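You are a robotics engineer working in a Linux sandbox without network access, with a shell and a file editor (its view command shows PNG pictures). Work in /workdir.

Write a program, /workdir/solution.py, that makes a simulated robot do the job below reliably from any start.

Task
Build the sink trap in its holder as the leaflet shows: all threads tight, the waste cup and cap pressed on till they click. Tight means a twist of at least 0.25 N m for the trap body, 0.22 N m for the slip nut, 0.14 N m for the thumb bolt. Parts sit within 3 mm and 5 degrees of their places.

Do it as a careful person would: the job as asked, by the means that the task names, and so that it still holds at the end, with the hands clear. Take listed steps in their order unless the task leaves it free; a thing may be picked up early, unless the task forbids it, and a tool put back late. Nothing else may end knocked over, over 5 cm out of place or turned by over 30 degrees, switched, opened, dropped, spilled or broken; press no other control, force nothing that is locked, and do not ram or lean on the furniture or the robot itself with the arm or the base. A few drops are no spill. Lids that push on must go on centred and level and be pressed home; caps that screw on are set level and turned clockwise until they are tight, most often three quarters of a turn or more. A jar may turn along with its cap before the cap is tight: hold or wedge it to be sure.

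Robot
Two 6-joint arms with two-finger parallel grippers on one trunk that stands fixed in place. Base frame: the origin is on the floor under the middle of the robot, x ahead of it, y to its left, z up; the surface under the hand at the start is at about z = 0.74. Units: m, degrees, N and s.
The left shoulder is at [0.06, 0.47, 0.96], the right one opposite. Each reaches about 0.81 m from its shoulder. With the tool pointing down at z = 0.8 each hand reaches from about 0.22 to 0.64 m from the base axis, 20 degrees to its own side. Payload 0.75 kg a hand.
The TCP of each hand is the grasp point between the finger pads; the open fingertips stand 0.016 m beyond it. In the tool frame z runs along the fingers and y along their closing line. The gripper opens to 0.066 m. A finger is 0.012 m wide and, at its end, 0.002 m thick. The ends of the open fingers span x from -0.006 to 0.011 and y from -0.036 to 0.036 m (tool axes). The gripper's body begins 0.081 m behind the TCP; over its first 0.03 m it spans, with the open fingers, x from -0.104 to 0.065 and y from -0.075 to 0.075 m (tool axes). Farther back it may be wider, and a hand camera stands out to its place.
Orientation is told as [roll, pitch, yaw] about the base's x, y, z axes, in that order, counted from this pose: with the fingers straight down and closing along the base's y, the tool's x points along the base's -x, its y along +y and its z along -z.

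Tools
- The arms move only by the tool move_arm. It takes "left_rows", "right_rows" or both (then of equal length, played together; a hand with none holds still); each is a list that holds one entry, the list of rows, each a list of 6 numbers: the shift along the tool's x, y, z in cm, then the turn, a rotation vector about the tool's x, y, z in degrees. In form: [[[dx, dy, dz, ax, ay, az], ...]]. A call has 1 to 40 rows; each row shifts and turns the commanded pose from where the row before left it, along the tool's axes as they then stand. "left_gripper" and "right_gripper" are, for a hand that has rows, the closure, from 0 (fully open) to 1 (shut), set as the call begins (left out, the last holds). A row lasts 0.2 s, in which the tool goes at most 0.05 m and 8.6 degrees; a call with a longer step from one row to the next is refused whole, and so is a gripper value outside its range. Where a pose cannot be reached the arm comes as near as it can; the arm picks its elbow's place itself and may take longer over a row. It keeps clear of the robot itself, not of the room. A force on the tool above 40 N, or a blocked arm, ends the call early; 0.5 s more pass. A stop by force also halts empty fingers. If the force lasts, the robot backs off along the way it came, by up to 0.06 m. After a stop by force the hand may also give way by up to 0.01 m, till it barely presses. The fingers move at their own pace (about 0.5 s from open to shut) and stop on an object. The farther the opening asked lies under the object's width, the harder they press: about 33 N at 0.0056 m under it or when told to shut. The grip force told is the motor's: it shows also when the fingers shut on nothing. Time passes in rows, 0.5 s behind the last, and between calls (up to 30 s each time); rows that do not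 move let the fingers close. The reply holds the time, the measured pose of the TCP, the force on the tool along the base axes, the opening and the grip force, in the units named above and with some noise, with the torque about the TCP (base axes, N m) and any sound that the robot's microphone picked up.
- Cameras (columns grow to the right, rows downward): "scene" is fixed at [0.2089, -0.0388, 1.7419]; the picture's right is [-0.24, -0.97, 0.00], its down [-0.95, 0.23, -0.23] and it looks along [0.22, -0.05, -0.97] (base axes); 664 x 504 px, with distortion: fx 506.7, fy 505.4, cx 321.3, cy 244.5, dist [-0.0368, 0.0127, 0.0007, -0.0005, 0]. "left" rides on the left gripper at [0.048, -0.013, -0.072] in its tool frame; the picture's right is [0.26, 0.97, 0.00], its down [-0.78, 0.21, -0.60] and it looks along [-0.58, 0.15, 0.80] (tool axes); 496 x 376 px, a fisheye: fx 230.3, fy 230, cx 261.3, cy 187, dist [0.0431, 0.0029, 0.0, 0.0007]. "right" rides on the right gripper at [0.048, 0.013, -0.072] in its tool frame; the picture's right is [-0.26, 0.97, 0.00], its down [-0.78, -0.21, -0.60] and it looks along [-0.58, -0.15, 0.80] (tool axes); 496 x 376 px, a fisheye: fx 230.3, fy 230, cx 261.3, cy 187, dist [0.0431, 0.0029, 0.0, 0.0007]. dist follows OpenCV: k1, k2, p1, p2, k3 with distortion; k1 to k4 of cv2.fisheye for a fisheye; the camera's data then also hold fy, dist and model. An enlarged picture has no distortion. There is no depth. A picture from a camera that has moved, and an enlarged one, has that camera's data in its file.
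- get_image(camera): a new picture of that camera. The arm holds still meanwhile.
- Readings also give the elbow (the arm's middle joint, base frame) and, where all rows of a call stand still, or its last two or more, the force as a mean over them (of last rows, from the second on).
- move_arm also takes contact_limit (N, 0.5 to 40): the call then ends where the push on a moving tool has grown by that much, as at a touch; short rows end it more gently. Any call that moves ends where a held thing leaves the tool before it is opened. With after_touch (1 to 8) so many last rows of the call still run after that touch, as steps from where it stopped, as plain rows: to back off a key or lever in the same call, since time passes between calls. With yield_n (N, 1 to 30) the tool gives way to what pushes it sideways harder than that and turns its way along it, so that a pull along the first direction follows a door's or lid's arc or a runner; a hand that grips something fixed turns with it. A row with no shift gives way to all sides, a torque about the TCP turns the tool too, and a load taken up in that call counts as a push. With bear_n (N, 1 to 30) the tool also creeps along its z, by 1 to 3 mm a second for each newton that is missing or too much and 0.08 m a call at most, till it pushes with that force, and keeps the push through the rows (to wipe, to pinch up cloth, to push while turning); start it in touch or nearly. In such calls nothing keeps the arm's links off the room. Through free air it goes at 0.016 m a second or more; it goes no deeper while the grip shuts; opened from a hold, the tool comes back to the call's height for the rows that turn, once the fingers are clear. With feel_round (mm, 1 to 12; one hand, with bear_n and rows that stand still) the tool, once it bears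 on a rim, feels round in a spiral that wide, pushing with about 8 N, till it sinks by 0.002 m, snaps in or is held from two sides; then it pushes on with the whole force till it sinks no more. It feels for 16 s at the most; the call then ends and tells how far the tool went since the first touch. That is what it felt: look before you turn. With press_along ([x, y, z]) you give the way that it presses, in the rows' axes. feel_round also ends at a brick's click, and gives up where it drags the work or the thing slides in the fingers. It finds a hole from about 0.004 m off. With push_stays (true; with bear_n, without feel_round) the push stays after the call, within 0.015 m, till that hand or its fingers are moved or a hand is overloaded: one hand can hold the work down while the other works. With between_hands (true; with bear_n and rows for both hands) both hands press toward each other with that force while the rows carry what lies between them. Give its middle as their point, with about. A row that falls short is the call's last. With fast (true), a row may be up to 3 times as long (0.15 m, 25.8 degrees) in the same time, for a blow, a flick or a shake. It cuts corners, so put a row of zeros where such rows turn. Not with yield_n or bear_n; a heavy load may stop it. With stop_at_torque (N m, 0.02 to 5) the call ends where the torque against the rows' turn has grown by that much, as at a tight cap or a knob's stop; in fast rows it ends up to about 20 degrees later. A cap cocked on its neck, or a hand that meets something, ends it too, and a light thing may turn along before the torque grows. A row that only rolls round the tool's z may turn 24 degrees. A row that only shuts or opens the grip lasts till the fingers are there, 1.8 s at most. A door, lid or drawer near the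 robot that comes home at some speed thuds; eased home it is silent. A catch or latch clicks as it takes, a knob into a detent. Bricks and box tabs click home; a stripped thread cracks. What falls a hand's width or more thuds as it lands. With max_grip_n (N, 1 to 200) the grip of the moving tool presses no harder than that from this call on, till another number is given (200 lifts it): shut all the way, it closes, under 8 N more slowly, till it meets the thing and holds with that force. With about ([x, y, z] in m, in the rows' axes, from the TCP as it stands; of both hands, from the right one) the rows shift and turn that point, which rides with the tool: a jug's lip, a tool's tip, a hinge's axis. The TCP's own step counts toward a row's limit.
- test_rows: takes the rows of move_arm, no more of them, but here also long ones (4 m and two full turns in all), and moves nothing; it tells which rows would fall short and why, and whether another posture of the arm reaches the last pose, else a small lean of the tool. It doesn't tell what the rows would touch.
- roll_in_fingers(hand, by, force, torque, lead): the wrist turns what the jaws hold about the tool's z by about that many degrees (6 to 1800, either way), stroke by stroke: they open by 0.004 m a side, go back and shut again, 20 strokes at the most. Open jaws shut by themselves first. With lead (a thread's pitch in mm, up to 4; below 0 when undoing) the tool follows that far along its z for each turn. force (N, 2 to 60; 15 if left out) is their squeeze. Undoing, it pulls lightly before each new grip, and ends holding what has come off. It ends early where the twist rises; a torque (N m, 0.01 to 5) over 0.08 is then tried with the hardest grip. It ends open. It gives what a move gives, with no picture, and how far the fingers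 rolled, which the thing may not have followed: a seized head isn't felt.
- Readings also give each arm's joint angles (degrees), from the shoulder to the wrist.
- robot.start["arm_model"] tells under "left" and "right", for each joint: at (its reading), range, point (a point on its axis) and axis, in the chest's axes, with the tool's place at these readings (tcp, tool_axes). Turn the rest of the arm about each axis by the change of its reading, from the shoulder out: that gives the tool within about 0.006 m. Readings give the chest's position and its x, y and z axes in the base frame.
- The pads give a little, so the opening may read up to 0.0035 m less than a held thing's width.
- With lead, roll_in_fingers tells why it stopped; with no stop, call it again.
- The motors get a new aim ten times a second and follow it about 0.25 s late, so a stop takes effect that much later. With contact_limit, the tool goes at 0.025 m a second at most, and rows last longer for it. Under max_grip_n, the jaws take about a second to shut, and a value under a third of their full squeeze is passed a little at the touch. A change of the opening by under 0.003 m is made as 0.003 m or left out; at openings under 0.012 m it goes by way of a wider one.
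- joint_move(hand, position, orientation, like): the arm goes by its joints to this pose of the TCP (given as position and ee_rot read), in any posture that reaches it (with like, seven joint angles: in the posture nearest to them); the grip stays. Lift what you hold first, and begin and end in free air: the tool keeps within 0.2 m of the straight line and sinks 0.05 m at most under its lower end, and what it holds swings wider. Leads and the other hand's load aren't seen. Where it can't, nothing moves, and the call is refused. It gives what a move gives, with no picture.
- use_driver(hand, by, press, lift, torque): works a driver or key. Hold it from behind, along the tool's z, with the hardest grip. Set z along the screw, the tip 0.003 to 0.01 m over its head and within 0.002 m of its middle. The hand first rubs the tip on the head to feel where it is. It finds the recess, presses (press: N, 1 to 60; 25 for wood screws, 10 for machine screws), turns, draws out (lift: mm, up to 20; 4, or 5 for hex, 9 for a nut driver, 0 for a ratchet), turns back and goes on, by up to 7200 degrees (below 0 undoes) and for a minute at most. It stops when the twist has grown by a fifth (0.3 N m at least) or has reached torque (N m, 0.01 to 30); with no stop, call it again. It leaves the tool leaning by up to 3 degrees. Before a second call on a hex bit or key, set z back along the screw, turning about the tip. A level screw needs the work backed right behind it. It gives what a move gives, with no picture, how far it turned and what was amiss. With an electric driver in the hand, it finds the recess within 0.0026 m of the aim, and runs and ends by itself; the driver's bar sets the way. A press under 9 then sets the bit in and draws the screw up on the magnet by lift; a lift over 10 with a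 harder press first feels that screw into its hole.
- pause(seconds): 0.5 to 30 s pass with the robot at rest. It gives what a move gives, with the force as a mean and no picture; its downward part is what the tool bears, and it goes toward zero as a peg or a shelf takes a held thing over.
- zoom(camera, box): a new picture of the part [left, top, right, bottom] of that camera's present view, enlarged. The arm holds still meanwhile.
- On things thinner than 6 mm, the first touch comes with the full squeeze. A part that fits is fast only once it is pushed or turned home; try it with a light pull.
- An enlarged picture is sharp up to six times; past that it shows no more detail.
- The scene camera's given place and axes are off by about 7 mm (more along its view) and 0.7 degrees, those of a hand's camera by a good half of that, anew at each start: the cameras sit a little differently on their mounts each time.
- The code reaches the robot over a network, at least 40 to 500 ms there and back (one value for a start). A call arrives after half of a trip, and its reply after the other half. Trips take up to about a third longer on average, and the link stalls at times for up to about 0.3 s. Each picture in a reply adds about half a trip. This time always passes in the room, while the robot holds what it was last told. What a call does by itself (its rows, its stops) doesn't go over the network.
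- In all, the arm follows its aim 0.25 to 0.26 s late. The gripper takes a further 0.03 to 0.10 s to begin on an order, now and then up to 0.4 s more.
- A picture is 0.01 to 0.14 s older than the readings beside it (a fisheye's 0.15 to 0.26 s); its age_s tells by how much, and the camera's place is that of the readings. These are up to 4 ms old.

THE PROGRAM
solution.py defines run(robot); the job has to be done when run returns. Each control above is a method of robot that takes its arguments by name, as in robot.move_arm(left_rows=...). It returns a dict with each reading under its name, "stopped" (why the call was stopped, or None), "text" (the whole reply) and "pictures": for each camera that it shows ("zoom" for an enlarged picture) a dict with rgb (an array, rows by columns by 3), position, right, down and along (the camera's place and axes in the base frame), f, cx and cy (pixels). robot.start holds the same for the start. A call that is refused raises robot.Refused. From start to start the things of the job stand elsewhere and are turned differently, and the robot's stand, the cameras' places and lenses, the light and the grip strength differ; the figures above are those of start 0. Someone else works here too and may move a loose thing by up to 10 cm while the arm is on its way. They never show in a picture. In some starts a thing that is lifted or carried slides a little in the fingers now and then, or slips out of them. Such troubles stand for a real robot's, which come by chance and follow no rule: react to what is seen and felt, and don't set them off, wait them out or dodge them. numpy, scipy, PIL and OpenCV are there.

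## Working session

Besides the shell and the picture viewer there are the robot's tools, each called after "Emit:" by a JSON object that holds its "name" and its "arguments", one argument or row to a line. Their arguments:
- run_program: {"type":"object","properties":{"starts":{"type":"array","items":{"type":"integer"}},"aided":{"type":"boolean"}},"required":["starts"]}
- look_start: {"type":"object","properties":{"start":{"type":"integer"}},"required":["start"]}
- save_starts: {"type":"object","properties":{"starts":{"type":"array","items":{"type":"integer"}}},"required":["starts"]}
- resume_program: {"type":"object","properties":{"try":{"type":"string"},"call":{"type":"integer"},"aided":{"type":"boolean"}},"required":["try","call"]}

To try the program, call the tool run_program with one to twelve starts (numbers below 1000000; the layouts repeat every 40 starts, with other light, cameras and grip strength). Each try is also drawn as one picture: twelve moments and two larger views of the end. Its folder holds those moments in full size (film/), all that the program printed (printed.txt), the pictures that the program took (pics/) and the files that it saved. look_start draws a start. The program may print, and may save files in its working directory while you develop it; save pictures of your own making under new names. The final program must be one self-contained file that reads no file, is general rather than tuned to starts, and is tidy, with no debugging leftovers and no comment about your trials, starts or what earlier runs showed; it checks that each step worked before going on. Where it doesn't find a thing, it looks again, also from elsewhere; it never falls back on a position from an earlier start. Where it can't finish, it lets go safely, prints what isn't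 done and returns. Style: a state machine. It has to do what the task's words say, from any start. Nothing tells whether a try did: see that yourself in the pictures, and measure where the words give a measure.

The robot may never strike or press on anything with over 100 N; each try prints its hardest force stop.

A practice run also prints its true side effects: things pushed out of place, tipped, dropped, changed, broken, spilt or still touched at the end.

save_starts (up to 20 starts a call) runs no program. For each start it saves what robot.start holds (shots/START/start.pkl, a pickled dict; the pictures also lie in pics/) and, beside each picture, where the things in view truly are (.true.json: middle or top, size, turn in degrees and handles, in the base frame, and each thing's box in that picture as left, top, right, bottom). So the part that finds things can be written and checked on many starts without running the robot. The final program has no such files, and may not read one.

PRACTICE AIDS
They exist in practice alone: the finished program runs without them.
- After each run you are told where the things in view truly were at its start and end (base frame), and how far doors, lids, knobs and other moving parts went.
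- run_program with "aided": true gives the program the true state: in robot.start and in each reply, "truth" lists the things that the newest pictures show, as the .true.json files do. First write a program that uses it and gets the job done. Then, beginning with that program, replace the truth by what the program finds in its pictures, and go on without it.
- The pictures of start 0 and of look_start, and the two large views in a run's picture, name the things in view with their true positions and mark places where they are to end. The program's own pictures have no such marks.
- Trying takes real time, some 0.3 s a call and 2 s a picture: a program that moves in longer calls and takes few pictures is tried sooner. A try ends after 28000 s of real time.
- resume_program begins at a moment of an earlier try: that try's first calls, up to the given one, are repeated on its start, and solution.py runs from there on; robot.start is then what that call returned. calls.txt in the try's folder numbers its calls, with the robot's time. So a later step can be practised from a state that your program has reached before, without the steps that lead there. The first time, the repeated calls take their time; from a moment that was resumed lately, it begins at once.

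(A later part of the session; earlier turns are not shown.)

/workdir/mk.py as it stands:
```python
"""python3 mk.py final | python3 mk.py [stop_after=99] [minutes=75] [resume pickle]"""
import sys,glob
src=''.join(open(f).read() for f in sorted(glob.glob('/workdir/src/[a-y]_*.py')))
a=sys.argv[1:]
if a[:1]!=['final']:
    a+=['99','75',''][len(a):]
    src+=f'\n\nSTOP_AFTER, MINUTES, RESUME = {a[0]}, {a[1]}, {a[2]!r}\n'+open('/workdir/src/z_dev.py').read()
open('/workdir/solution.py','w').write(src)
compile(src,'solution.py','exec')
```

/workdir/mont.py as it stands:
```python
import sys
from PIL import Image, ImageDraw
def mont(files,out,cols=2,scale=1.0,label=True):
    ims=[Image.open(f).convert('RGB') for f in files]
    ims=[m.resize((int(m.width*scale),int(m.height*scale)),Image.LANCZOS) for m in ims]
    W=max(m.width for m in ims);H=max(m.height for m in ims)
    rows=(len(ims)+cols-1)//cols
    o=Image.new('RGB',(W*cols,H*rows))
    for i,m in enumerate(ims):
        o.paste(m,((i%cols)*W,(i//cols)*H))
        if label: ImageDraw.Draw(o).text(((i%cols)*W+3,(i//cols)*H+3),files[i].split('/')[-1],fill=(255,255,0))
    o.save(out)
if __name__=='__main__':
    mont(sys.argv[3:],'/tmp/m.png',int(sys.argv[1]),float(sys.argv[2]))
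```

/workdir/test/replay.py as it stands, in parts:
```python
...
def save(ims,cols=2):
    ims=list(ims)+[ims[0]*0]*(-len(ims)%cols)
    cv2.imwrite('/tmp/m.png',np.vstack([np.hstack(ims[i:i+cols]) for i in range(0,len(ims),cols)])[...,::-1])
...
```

View /tmp/m.png

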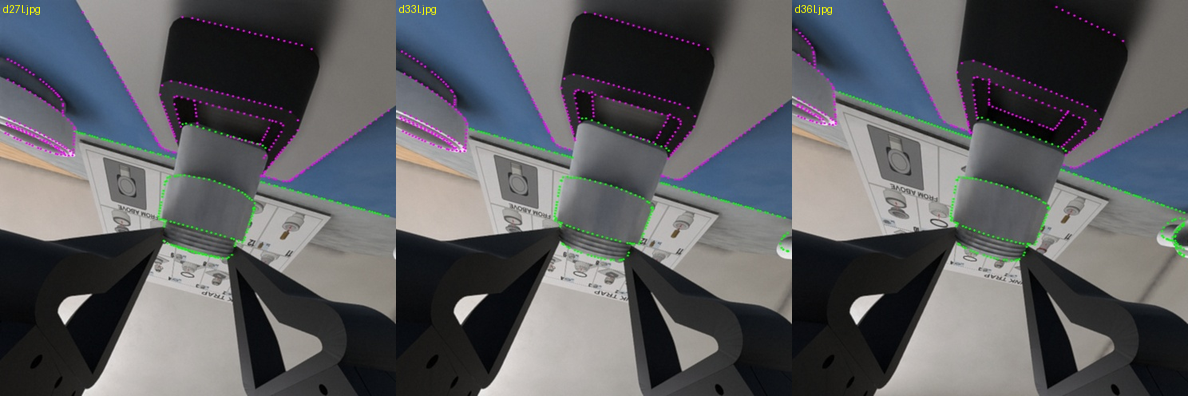

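```bash
cd /workdir; python3 mk.py final; python3 test/lint.py | tail -n 3; awk 'length>120' solution.py; md5sum solution.py; cp solution.py /tmp/solution_055.py; rm -rf /tmp/src_055; cp -r src /tmp/src_055; diff /tmp/solution_051.py solution.py
export SOL=/workdir/solution.py OMP_NUM_THREADS=1
timeout 40 python3 test/perch.py runs/052_start349 10 "0" 864 881 940 980 2>&1 | grep -v "cal\|off"
```

```text
unused globals []
unused methods []
unknown attrs []
6786c05a51bdf0655cec33d7f3b2a1f0  solution.py
1614a1615,1645
> def perches(world, part):
>     """Poses in which a part that falls askew would first touch the trap or the empty holder."""
>     spins = circle(16)[:16 // part.sides] if part.sides else [0.0]
>     slants = [*product((2, 9), range(0, 91, 15)), *product([16], (15, 30, 45))]  # mm off the axis, degrees of lean
>     poses = np.array([rz(way) @ shift(x=aside * MM) @ ry(lean * DEG) @ rz(spin) @ shift(z=-part.height / 2)
>                       for way, (aside, lean), spin in product(circle(12), slants, spins)])
>     poses = world.axis() @ shift(z=(part.mouth + 40) * MM + part.height / 2) @ poses
>     for _ in range(8):
>         poses = raised(poses, -clearance(apply(poses, part.shape.skin), 0, [world.holder, *world.trap]).min(1))
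>     return poses
> 
> 
> def find_perched(view, world, part, blockers):
>     """The quality and the pose of the best fit of a part that lies askew on the trap or the empty holder."""
>     standing = [world.holder, *world.trap]
>     blockers, found = [*blockers, *standing], [(0.0, 0.0, None)]
> 
>     def likeness(thing):
>         points, tangents, _ = outline(view, [thing], blockers, 6)
>         places = view.index(view.pixels(points))[:, None]
>         return view.closeness(places, view.normals(points, tangents), 9)[0] - 0.4 * len(points)
> 
>     for thing in sorted((Thing(part.name, part.shape, pose) for pose in perches(world, part)), key=likeness)[-20:]:
>         fit = fit_alone(view, [thing], blockers, part_freedoms(thing, 7, 3, 2), starts=[(0, 0)] * 2)
>         pose = fit.placed(thing)
>         gap = clearance(apply(pose, part.shape.skin), 0, standing).min()
>         if abs(gap) < 3 * MM and shows_colour(view, part, pose, blockers):
>             found.append((fit.evidence(), fit.quality(), pose))
>     return max(found, key=itemgetter(0))[1:]
> 
> 
2065a2097,2107
>     def finds_perched(self, part):
>         """Whether one of three looks shows a lost part to lie askew on the trap. It is then noted as loose."""
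>         for _ in range(3):
>             point = apply(self.world.axis(), (part.mouth * MM + part.height / 2) * UP) + RANDOM.normal(0, 12 * MM, 3)
>             arm = self.face(point, (0.08, 0.1, 0.13), self.arms)
>             quality, pose = find_perched(self.look_at_trap(arm).view, self.world, part, [arm.gripper()])
>             if quality > 0.72:
>                 self.world.note_loose(part, pose)
>                 return True
>         return False
> 
2354c2396
<         """Looks for the part with the hands' cameras: where it was last seen, then all over the table.
---
>         """Looks for the part with the hands' cameras: on the trap, where it was last seen, then all over the table.
2363a2406,2408
>         with suppress(Setback):
>             if self.progress.searches % 2 and self.hands.finds_perched(self.part):
>                 return self.plan
864 right look 0.78 q 0.58 mid [-16.   -1.  229.7] truth 0 tilt 27 yaw -179 1.8s None
881 left look 0.83 q 0.67 mid [  1.4  -0.5 234.1] truth 0 tilt 44 yaw -32 2.3s ('right', 9.2, False)
940 right look 0.82 q 0.88 mid [  9.4 -11.4 232.9] truth 0 tilt 31 yaw -60 2.0s ('right', 9.2, False)
980 right look 0.83 q 0.87 mid [  9.5 -10.9 232.2] truth 0 tilt 31 yaw -59 2.3s ('right', 9.2, False)
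```

```bash
cd /workdir; sed -i 's/            if quality > 0.72:/            if quality > SURE_FIT:/' src/i_hands.py; python3 mk.py final; python3 test/lint.py | tail -n 3; grep -c "quality > 0.72" solution.py; md5sum solution.py; cp solution.py /tmp/solution_055.py; rm -rf /tmp/src_055; cp -r src /tmp/src_055
```

```text
unused globals []
unused methods []
unknown attrs []
0
792c71d145b0e32eeb3de1ebd36c45a7  solution.py
```

Emit:
{"name": "run_program", "arguments": {
  "starts": [360,362,364,369,375]
}}

```text
start 360: the program ran to its end; ended at 1587 s after 814 calls; force stops 0; side effects: none; picture: runs/055_start360/film.png
truly, at the start (base frame, m): sediment cup middle [0.553, 0.01, 0.776], turned -90.0 degrees; sealing ring middle [0.458, 0.01, 0.757], turned -90.0 degrees; dip tube middle [0.344, -0.081, 0.795], turned 86.0 degrees; red washer middle [0.345, -0.011, 0.751], turned -49.0 degrees; sealing ring middle [0.458, -0.24, 0.757], turned -90.0 degrees; waste strainer middle [0.533, -0.368, 0.756], turned 129.0 degrees; trap body middle [0.526, 0.102, 0.776], turned 51.0 degrees; slip nut middle [0.34, -0.161, 0.758], turned 0.0 degrees; waste cup middle [0.553, -0.24, 0.768], turned -90.0 degrees; thumb bolt middle [0.318, 0.16, 0.75], turned 129.0 degrees; waste cap middle [0.363, -0.291, 0.755], turned 10.0 degrees; blue work board middle [0.468, -0.115, 0.751], turned -90.0 degrees; trap holder middle [0.503, -0.115, 0.762], turned -90.0 degrees
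truly, at the end (base frame, m): sediment cup middle [0.503, -0.115, 0.786], turned 179.0 degrees; sealing ring middle [0.502, -0.114, 0.804], turned -117.0 degrees; dip tube middle [0.503, -0.115, 0.886], turned 146.0 degrees; red washer middle [0.503, -0.115, 0.877], turned -164.0 degrees; sealing ring middle [0.503, -0.116, 0.959], turned -96.0 degrees; waste strainer middle [0.503, -0.116, 0.955], turned -171.0 degrees; trap body middle [0.488, -0.115, 0.84], turned -91.0 degrees; slip nut middle [0.503, -0.115, 0.875], turned -120.0 degrees; waste cup middle [0.503, -0.115, 0.94], turned 149.0 degrees; thumb bolt middle [0.503, -0.115, 0.958], turned -25.0 degrees; waste cap middle [0.503, -0.115, 0.977], turned 69.0 degrees
sediment cup: done
lower sealing ring: done
trap body: done
dip tube: done
red washer: done
slip nut: done
waste cup: done
upper sealing ring: done
waste strainer: done
thumb bolt: done
waste cap: done
The sink trap is built.

start 362: the program ran to its end; ended at 2162 s after 1005 calls; force stops 0; side effects: none; picture: runs/055_start362/film.png
truly, at the start (base frame, m): sediment cup middle [0.603, 0.11, 0.776], turned -90.0 degrees; sealing ring middle [0.508, 0.11, 0.757], turned -90.0 degrees; dip tube middle [0.396, 0.191, 0.795], turned 28.0 degrees; red washer middle [0.394, -0.062, 0.751], turned 34.0 degrees; sealing ring middle [0.508, -0.14, 0.757], turned -90.0 degrees; waste strainer middle [0.599, -0.272, 0.756], turned 28.0 degrees; trap body middle [0.588, 0.205, 0.782], turned -90.0 degrees; slip nut middle [0.405, 0.048, 0.758], turned -118.0 degrees; waste cup middle [0.603, -0.14, 0.768], turned -90.0 degrees; thumb bolt middle [0.381, -0.158, 0.758], turned 16.0 degrees; waste cap middle [0.369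, -0.27, 0.753], turned -83.0 degrees; blue work board middle [0.518, -0.015, 0.751], turned -90.0 degrees; trap holder middle [0.553, -0.015, 0.762], turned -90.0 degrees
truly, at the end (base frame, m): sediment cup middle [0.553, -0.016, 0.786], turned 180.0 degrees; sealing ring middle [0.551, -0.016, 0.804], turned -156.0 degrees; dip tube middle [0.552, -0.016, 0.886], turned -33.0 degrees; red washer middle [0.552, -0.015, 0.877], turned 80.0 degrees; sealing ring middle [0.552, -0.016, 0.959], turned -44.0 degrees; waste strainer middle [0.553, -0.016, 0.955], turned 151.0 degrees; trap body middle [0.538, -0.016, 0.84], turned -90.0 degrees; slip nut middle [0.553, -0.016, 0.875], turned -125.0 degrees; waste cup middle [0.552, -0.016, 0.94], turned -122.0 degrees; thumb bolt middle [0.552, -0.016, 0.958], turned -104.0 degrees; waste cap middle [0.552, -0.016, 0.977], turned -176.0 degrees
sediment cup: done
lower sealing ring: done
trap body: done
dip tube: done
red washer: done
slip nut: done
waste cup: done
upper sealing ring: done
waste strainer: done
thumb bolt: done
waste cap: the fingers closed to 36 mm on it
waste cap: it does not sit in the fingers as it should
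waste cap: done
The sink trap is built.

start 364: the program ran to its end; ended at 1484 s after 722 calls; force stops 0; side effects: none; picture: runs/055_start364/film.png
truly, at the start (base frame, m): sediment cup middle [0.553, 0.11, 0.776], turned -90.0 degrees; sealing ring middle [0.458, 0.11, 0.757], turned -90.0 degrees; dip tube middle [0.338, 0.184, 0.795], turned -66.0 degrees; red washer middle [0.377, 0.082, 0.751], turned 8.0 degrees; sealing ring middle [0.458, -0.14, 0.757], turned -90.0 degrees; waste strainer middle [0.554, -0.29, 0.754], turned 92.0 degrees; trap body middle [0.538, 0.205, 0.782], turned -90.0 degrees; slip nut middle [0.324, -0.06, 0.757], turned -32.0 degrees; waste cup middle [0.553, -0.14, 0.768], turned -90.0 degrees; thumb bolt middle [0.402, -0.027, 0.758], turned 81.0 degrees; waste cap middle [0.372, -0.243, 0.755], turned -166.0 degrees; blue work board middle [0.468, -0.015, 0.751], turned -90.0 degrees; trap holder middle [0.503, -0.015, 0.762], turned -90.0 degrees
truly, at the end (base frame, m): sediment cup middle [0.502, -0.014, 0.786], turned 180.0 degrees; sealing ring middle [0.503, -0.014, 0.804], turned -130.0 degrees; dip tube middle [0.503, -0.014, 0.886], turned -144.0 degrees; red washer middle [0.502, -0.014, 0.877], turned 14.0 degrees; sealing ring middle [0.503, -0.013, 0.959], turned -39.0 degrees; waste strainer middle [0.503, -0.014, 0.955], turned -178.0 degrees; trap body middle [0.487, -0.014, 0.84], turned -89.0 degrees; slip nut middle [0.502, -0.014, 0.875], turned -146.0 degrees; waste cup middle [0.503, -0.014, 0.94], turned -133.0 degrees; thumb bolt middle [0.503, -0.014, 0.958], turned -116.0 degrees; waste cap middle [0.503, -0.014, 0.977], turned 126.0 degrees
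sediment cup: done
lower sealing ring: done
trap body: done
dip tube: done
red washer: done
slip nut: done
waste cup: done
upper sealing ring: done
waste strainer: done
thumb bolt: done
waste cap: done
The sink trap is built.

start 369: the program ran to its end; ended at 1500 s after 736 calls; force stops 0; side effects: none; picture: runs/055_start369/film.png
truly, at the start (base frame, m): sediment cup middle [0.503, 0.06, 0.776], turned -90.0 degrees; sealing ring middle [0.408, 0.06, 0.757], turned -90.0 degrees; dip tube middle [0.303, -0.026, 0.795], turned 100.0 degrees; red washer middle [0.318, 0.065, 0.751], turned -90.0 degrees; sealing ring middle [0.408, -0.19, 0.757], turned -90.0 degrees; waste strainer middle [0.502, -0.3, 0.756], turned -139.0 degrees; trap body middle [0.49, 0.188, 0.776], turned 67.0 degrees; slip nut middle [0.294, 0.145, 0.758], turned -89.0 degrees; waste cup middle [0.503, -0.19, 0.768], turned -90.0 degrees; thumb bolt middle [0.285, -0.108, 0.758], turned 4.0 degrees; waste cap middle [0.418, -0.293, 0.755], turned 47.0 degrees; trap holder middle [0.453, -0.065, 0.762], turned -90.0 degrees; blue work board middle [0.418, -0.065, 0.751], turned -90.0 degrees; sink trap leaflet middle [0.691, -0.108, 0.873], turned -94.0 degrees
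truly, at the end (base frame, m): sediment cup middle [0.454, -0.066, 0.786], turned 180.0 degrees; sealing ring middle [0.454, -0.065, 0.804], turned -147.0 degrees; dip tube middle [0.454, -0.066, 0.886], turned 70.0 degrees; red washer middle [0.454, -0.066, 0.877], turned -146.0 degrees; sealing ring middle [0.454, -0.067, 0.959], turned -146.0 degrees; waste strainer middle [0.454, -0.067, 0.955], turned -109.0 degrees; trap body middle [0.439, -0.065, 0.84], turned -91.0 degrees; slip nut middle [0.454, -0.066, 0.875], turned -171.0 degrees; waste cup middle [0.454, -0.066, 0.94], turned 152.0 degrees; thumb bolt middle [0.454, -0.066, 0.958], turned -119.0 degrees; waste cap middle [0.454, -0.066, 0.977], turned 24.0 degrees
sediment cup: done
lower sealing ring: done
trap body: done
dip tube: done
red washer: done
slip nut: done
waste cup: done
upper sealing ring: done
waste strainer: done
thumb bolt: done
waste cap: done
The sink trap is built.

start 375: the program ran to its end; ended at 1521 s after 749 calls; force stops 0; side effects: none; picture: runs/055_start375/film.png
truly, at the start (base frame, m): sediment cup middle [0.503, 0.06, 0.776], turned -90.0 degrees; sealing ring middle [0.408, 0.06, 0.757], turned -90.0 degrees; dip tube middle [0.375, 0.169, 0.795], turned 75.0 degrees; red washer middle [0.288, 0.127, 0.751], turned -78.0 degrees; sealing ring middle [0.408, -0.19, 0.757], turned -90.0 degrees; waste strainer middle [0.518, -0.296, 0.756], turned -113.0 degrees; trap body middle [0.49, 0.183, 0.773], turned -140.0 degrees; slip nut middle [0.329, 0.034, 0.758], turned 76.0 degrees; waste cup middle [0.528, -0.193, 0.768], turned 3.0 degrees; thumb bolt middle [0.278, -0.207, 0.758], turned -53.0 degrees; waste cap middle [0.426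, -0.311, 0.755], turned 13.0 degrees; trap holder middle [0.453, -0.065, 0.762], turned -90.0 degrees; blue work board middle [0.418, -0.065, 0.751], turned -90.0 degrees; sink trap leaflet middle [0.697, 0.033, 0.873], turned -87.0 degrees
truly, at the end (base frame, m): sediment cup middle [0.453, -0.064, 0.786], turned -91.0 degrees; sealing ring middle [0.453, -0.065, 0.804], turned -133.0 degrees; dip tube middle [0.453, -0.064, 0.886], turned 14.0 degrees; red washer middle [0.454, -0.064, 0.877], turned 163.0 degrees; sealing ring middle [0.453, -0.064, 0.959], turned 9.0 degrees; waste strainer middle [0.453, -0.064, 0.955], turned -56.0 degrees; trap body middle [0.438, -0.064, 0.84], turned -91.0 degrees; slip nut middle [0.453, -0.064, 0.875], turned 69.0 degrees; waste cup middle [0.453, -0.064, 0.939], turned -95.0 degrees; thumb bolt middle [0.453, -0.064, 0.958], turned -121.0 degrees; waste cap middle [0.453, -0.064, 0.977], turned 84.0 degrees
sediment cup: done
lower sealing ring: done
trap body: done
dip tube: done
red washer: done
slip nut: done
waste cup: done
upper sealing ring: done
waste strainer: done
thumb bolt: done
waste cap: done
The sink trap is built.
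```

```bash
cd /workdir; md5sum solution.py runs/055_start3*/solution.py; grep -n "open(\|pickle\|truth\|DEV" solution.py | head; python3 - <<'EOF'
from PIL import Image
ims=[Image.open(f'/workdir/runs/055_start{n}/film.png').crop((200,660,520,1000)).resize((384,408)) for n in (360,362,364,369,375)]
m=Image.new('RGB',(384*5,408))
for i,im in enumerate(ims): m.paste(im,(384*i,0))
m.save('/tmp/ends.png')
EOF
python3 mont.py 5 0.75 $(for n in 360 362 364 369 375; do ls runs/055_start$n/pics/*.png | sort -V | tail -1; done)
```

```text
792c71d145b0e32eeb3de1ebd36c45a7  solution.py
792c71d145b0e32eeb3de1ebd36c45a7  runs/055_start360/solution.py
792c71d145b0e32eeb3de1ebd36c45a7  runs/055_start362/solution.py
792c71d145b0e32eeb3de1ebd36c45a7  runs/055_start364/solution.py
792c71d145b0e32eeb3de1ebd36c45a7  runs/055_start369/solution.py
792c71d145b0e32eeb3de1ebd36c45a7  runs/055_start375/solution.py
```

View /tmp/m.png

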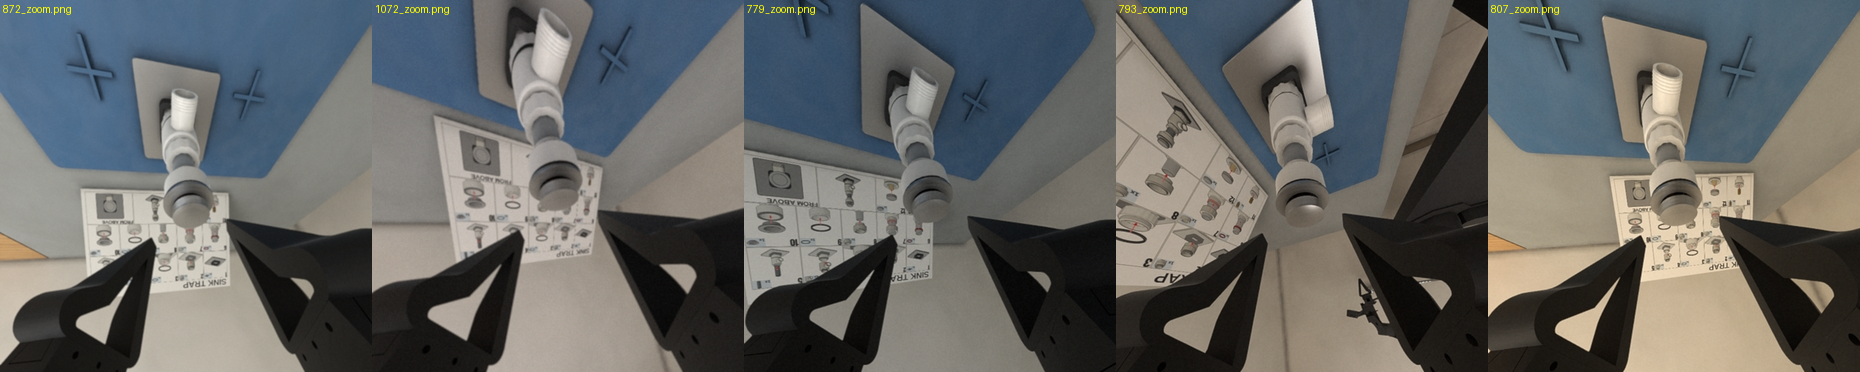

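View /workdir/runs/055_start362/film.png

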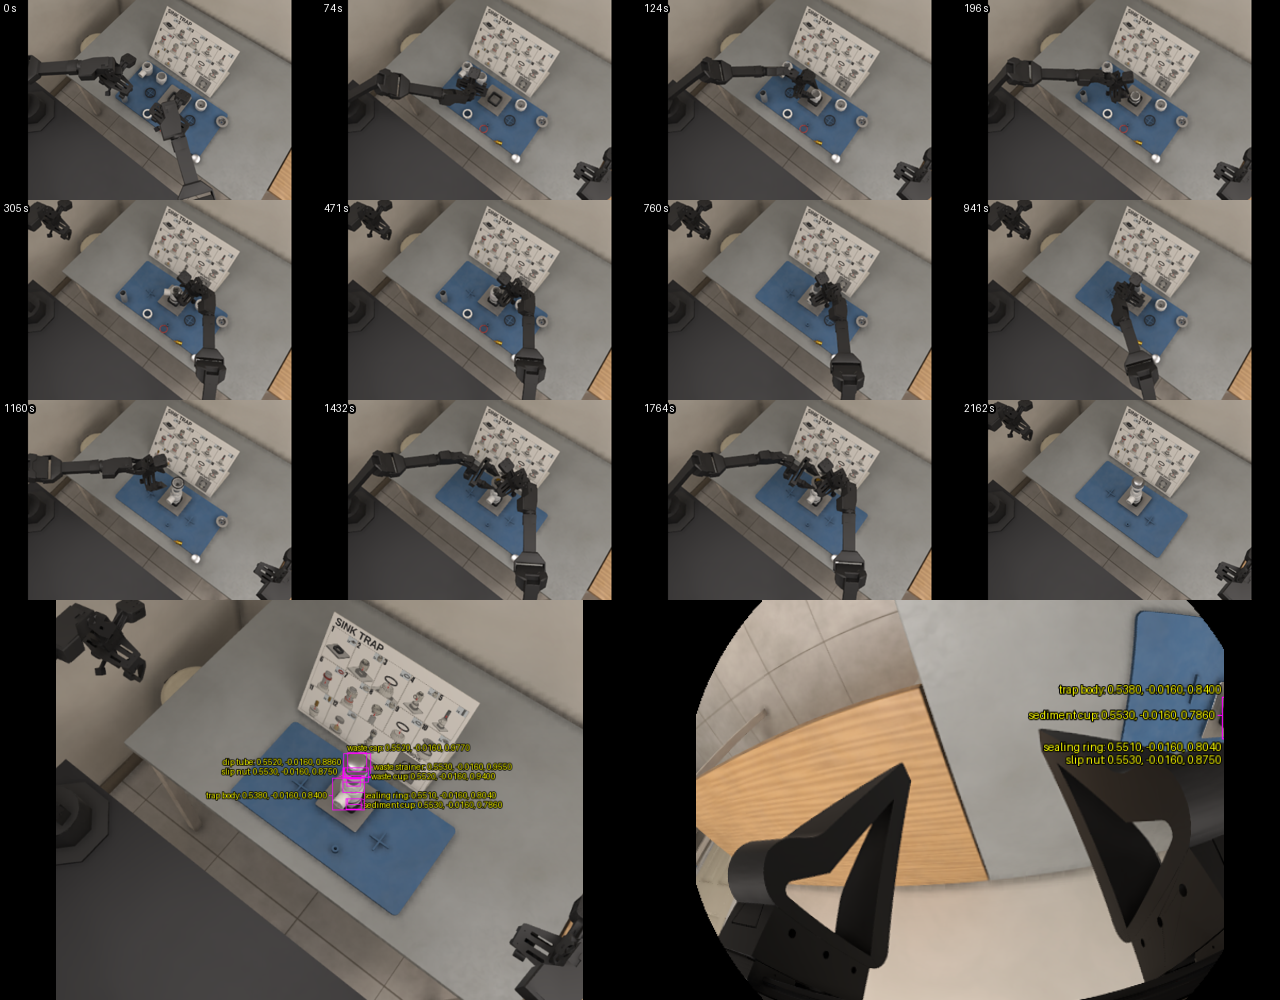

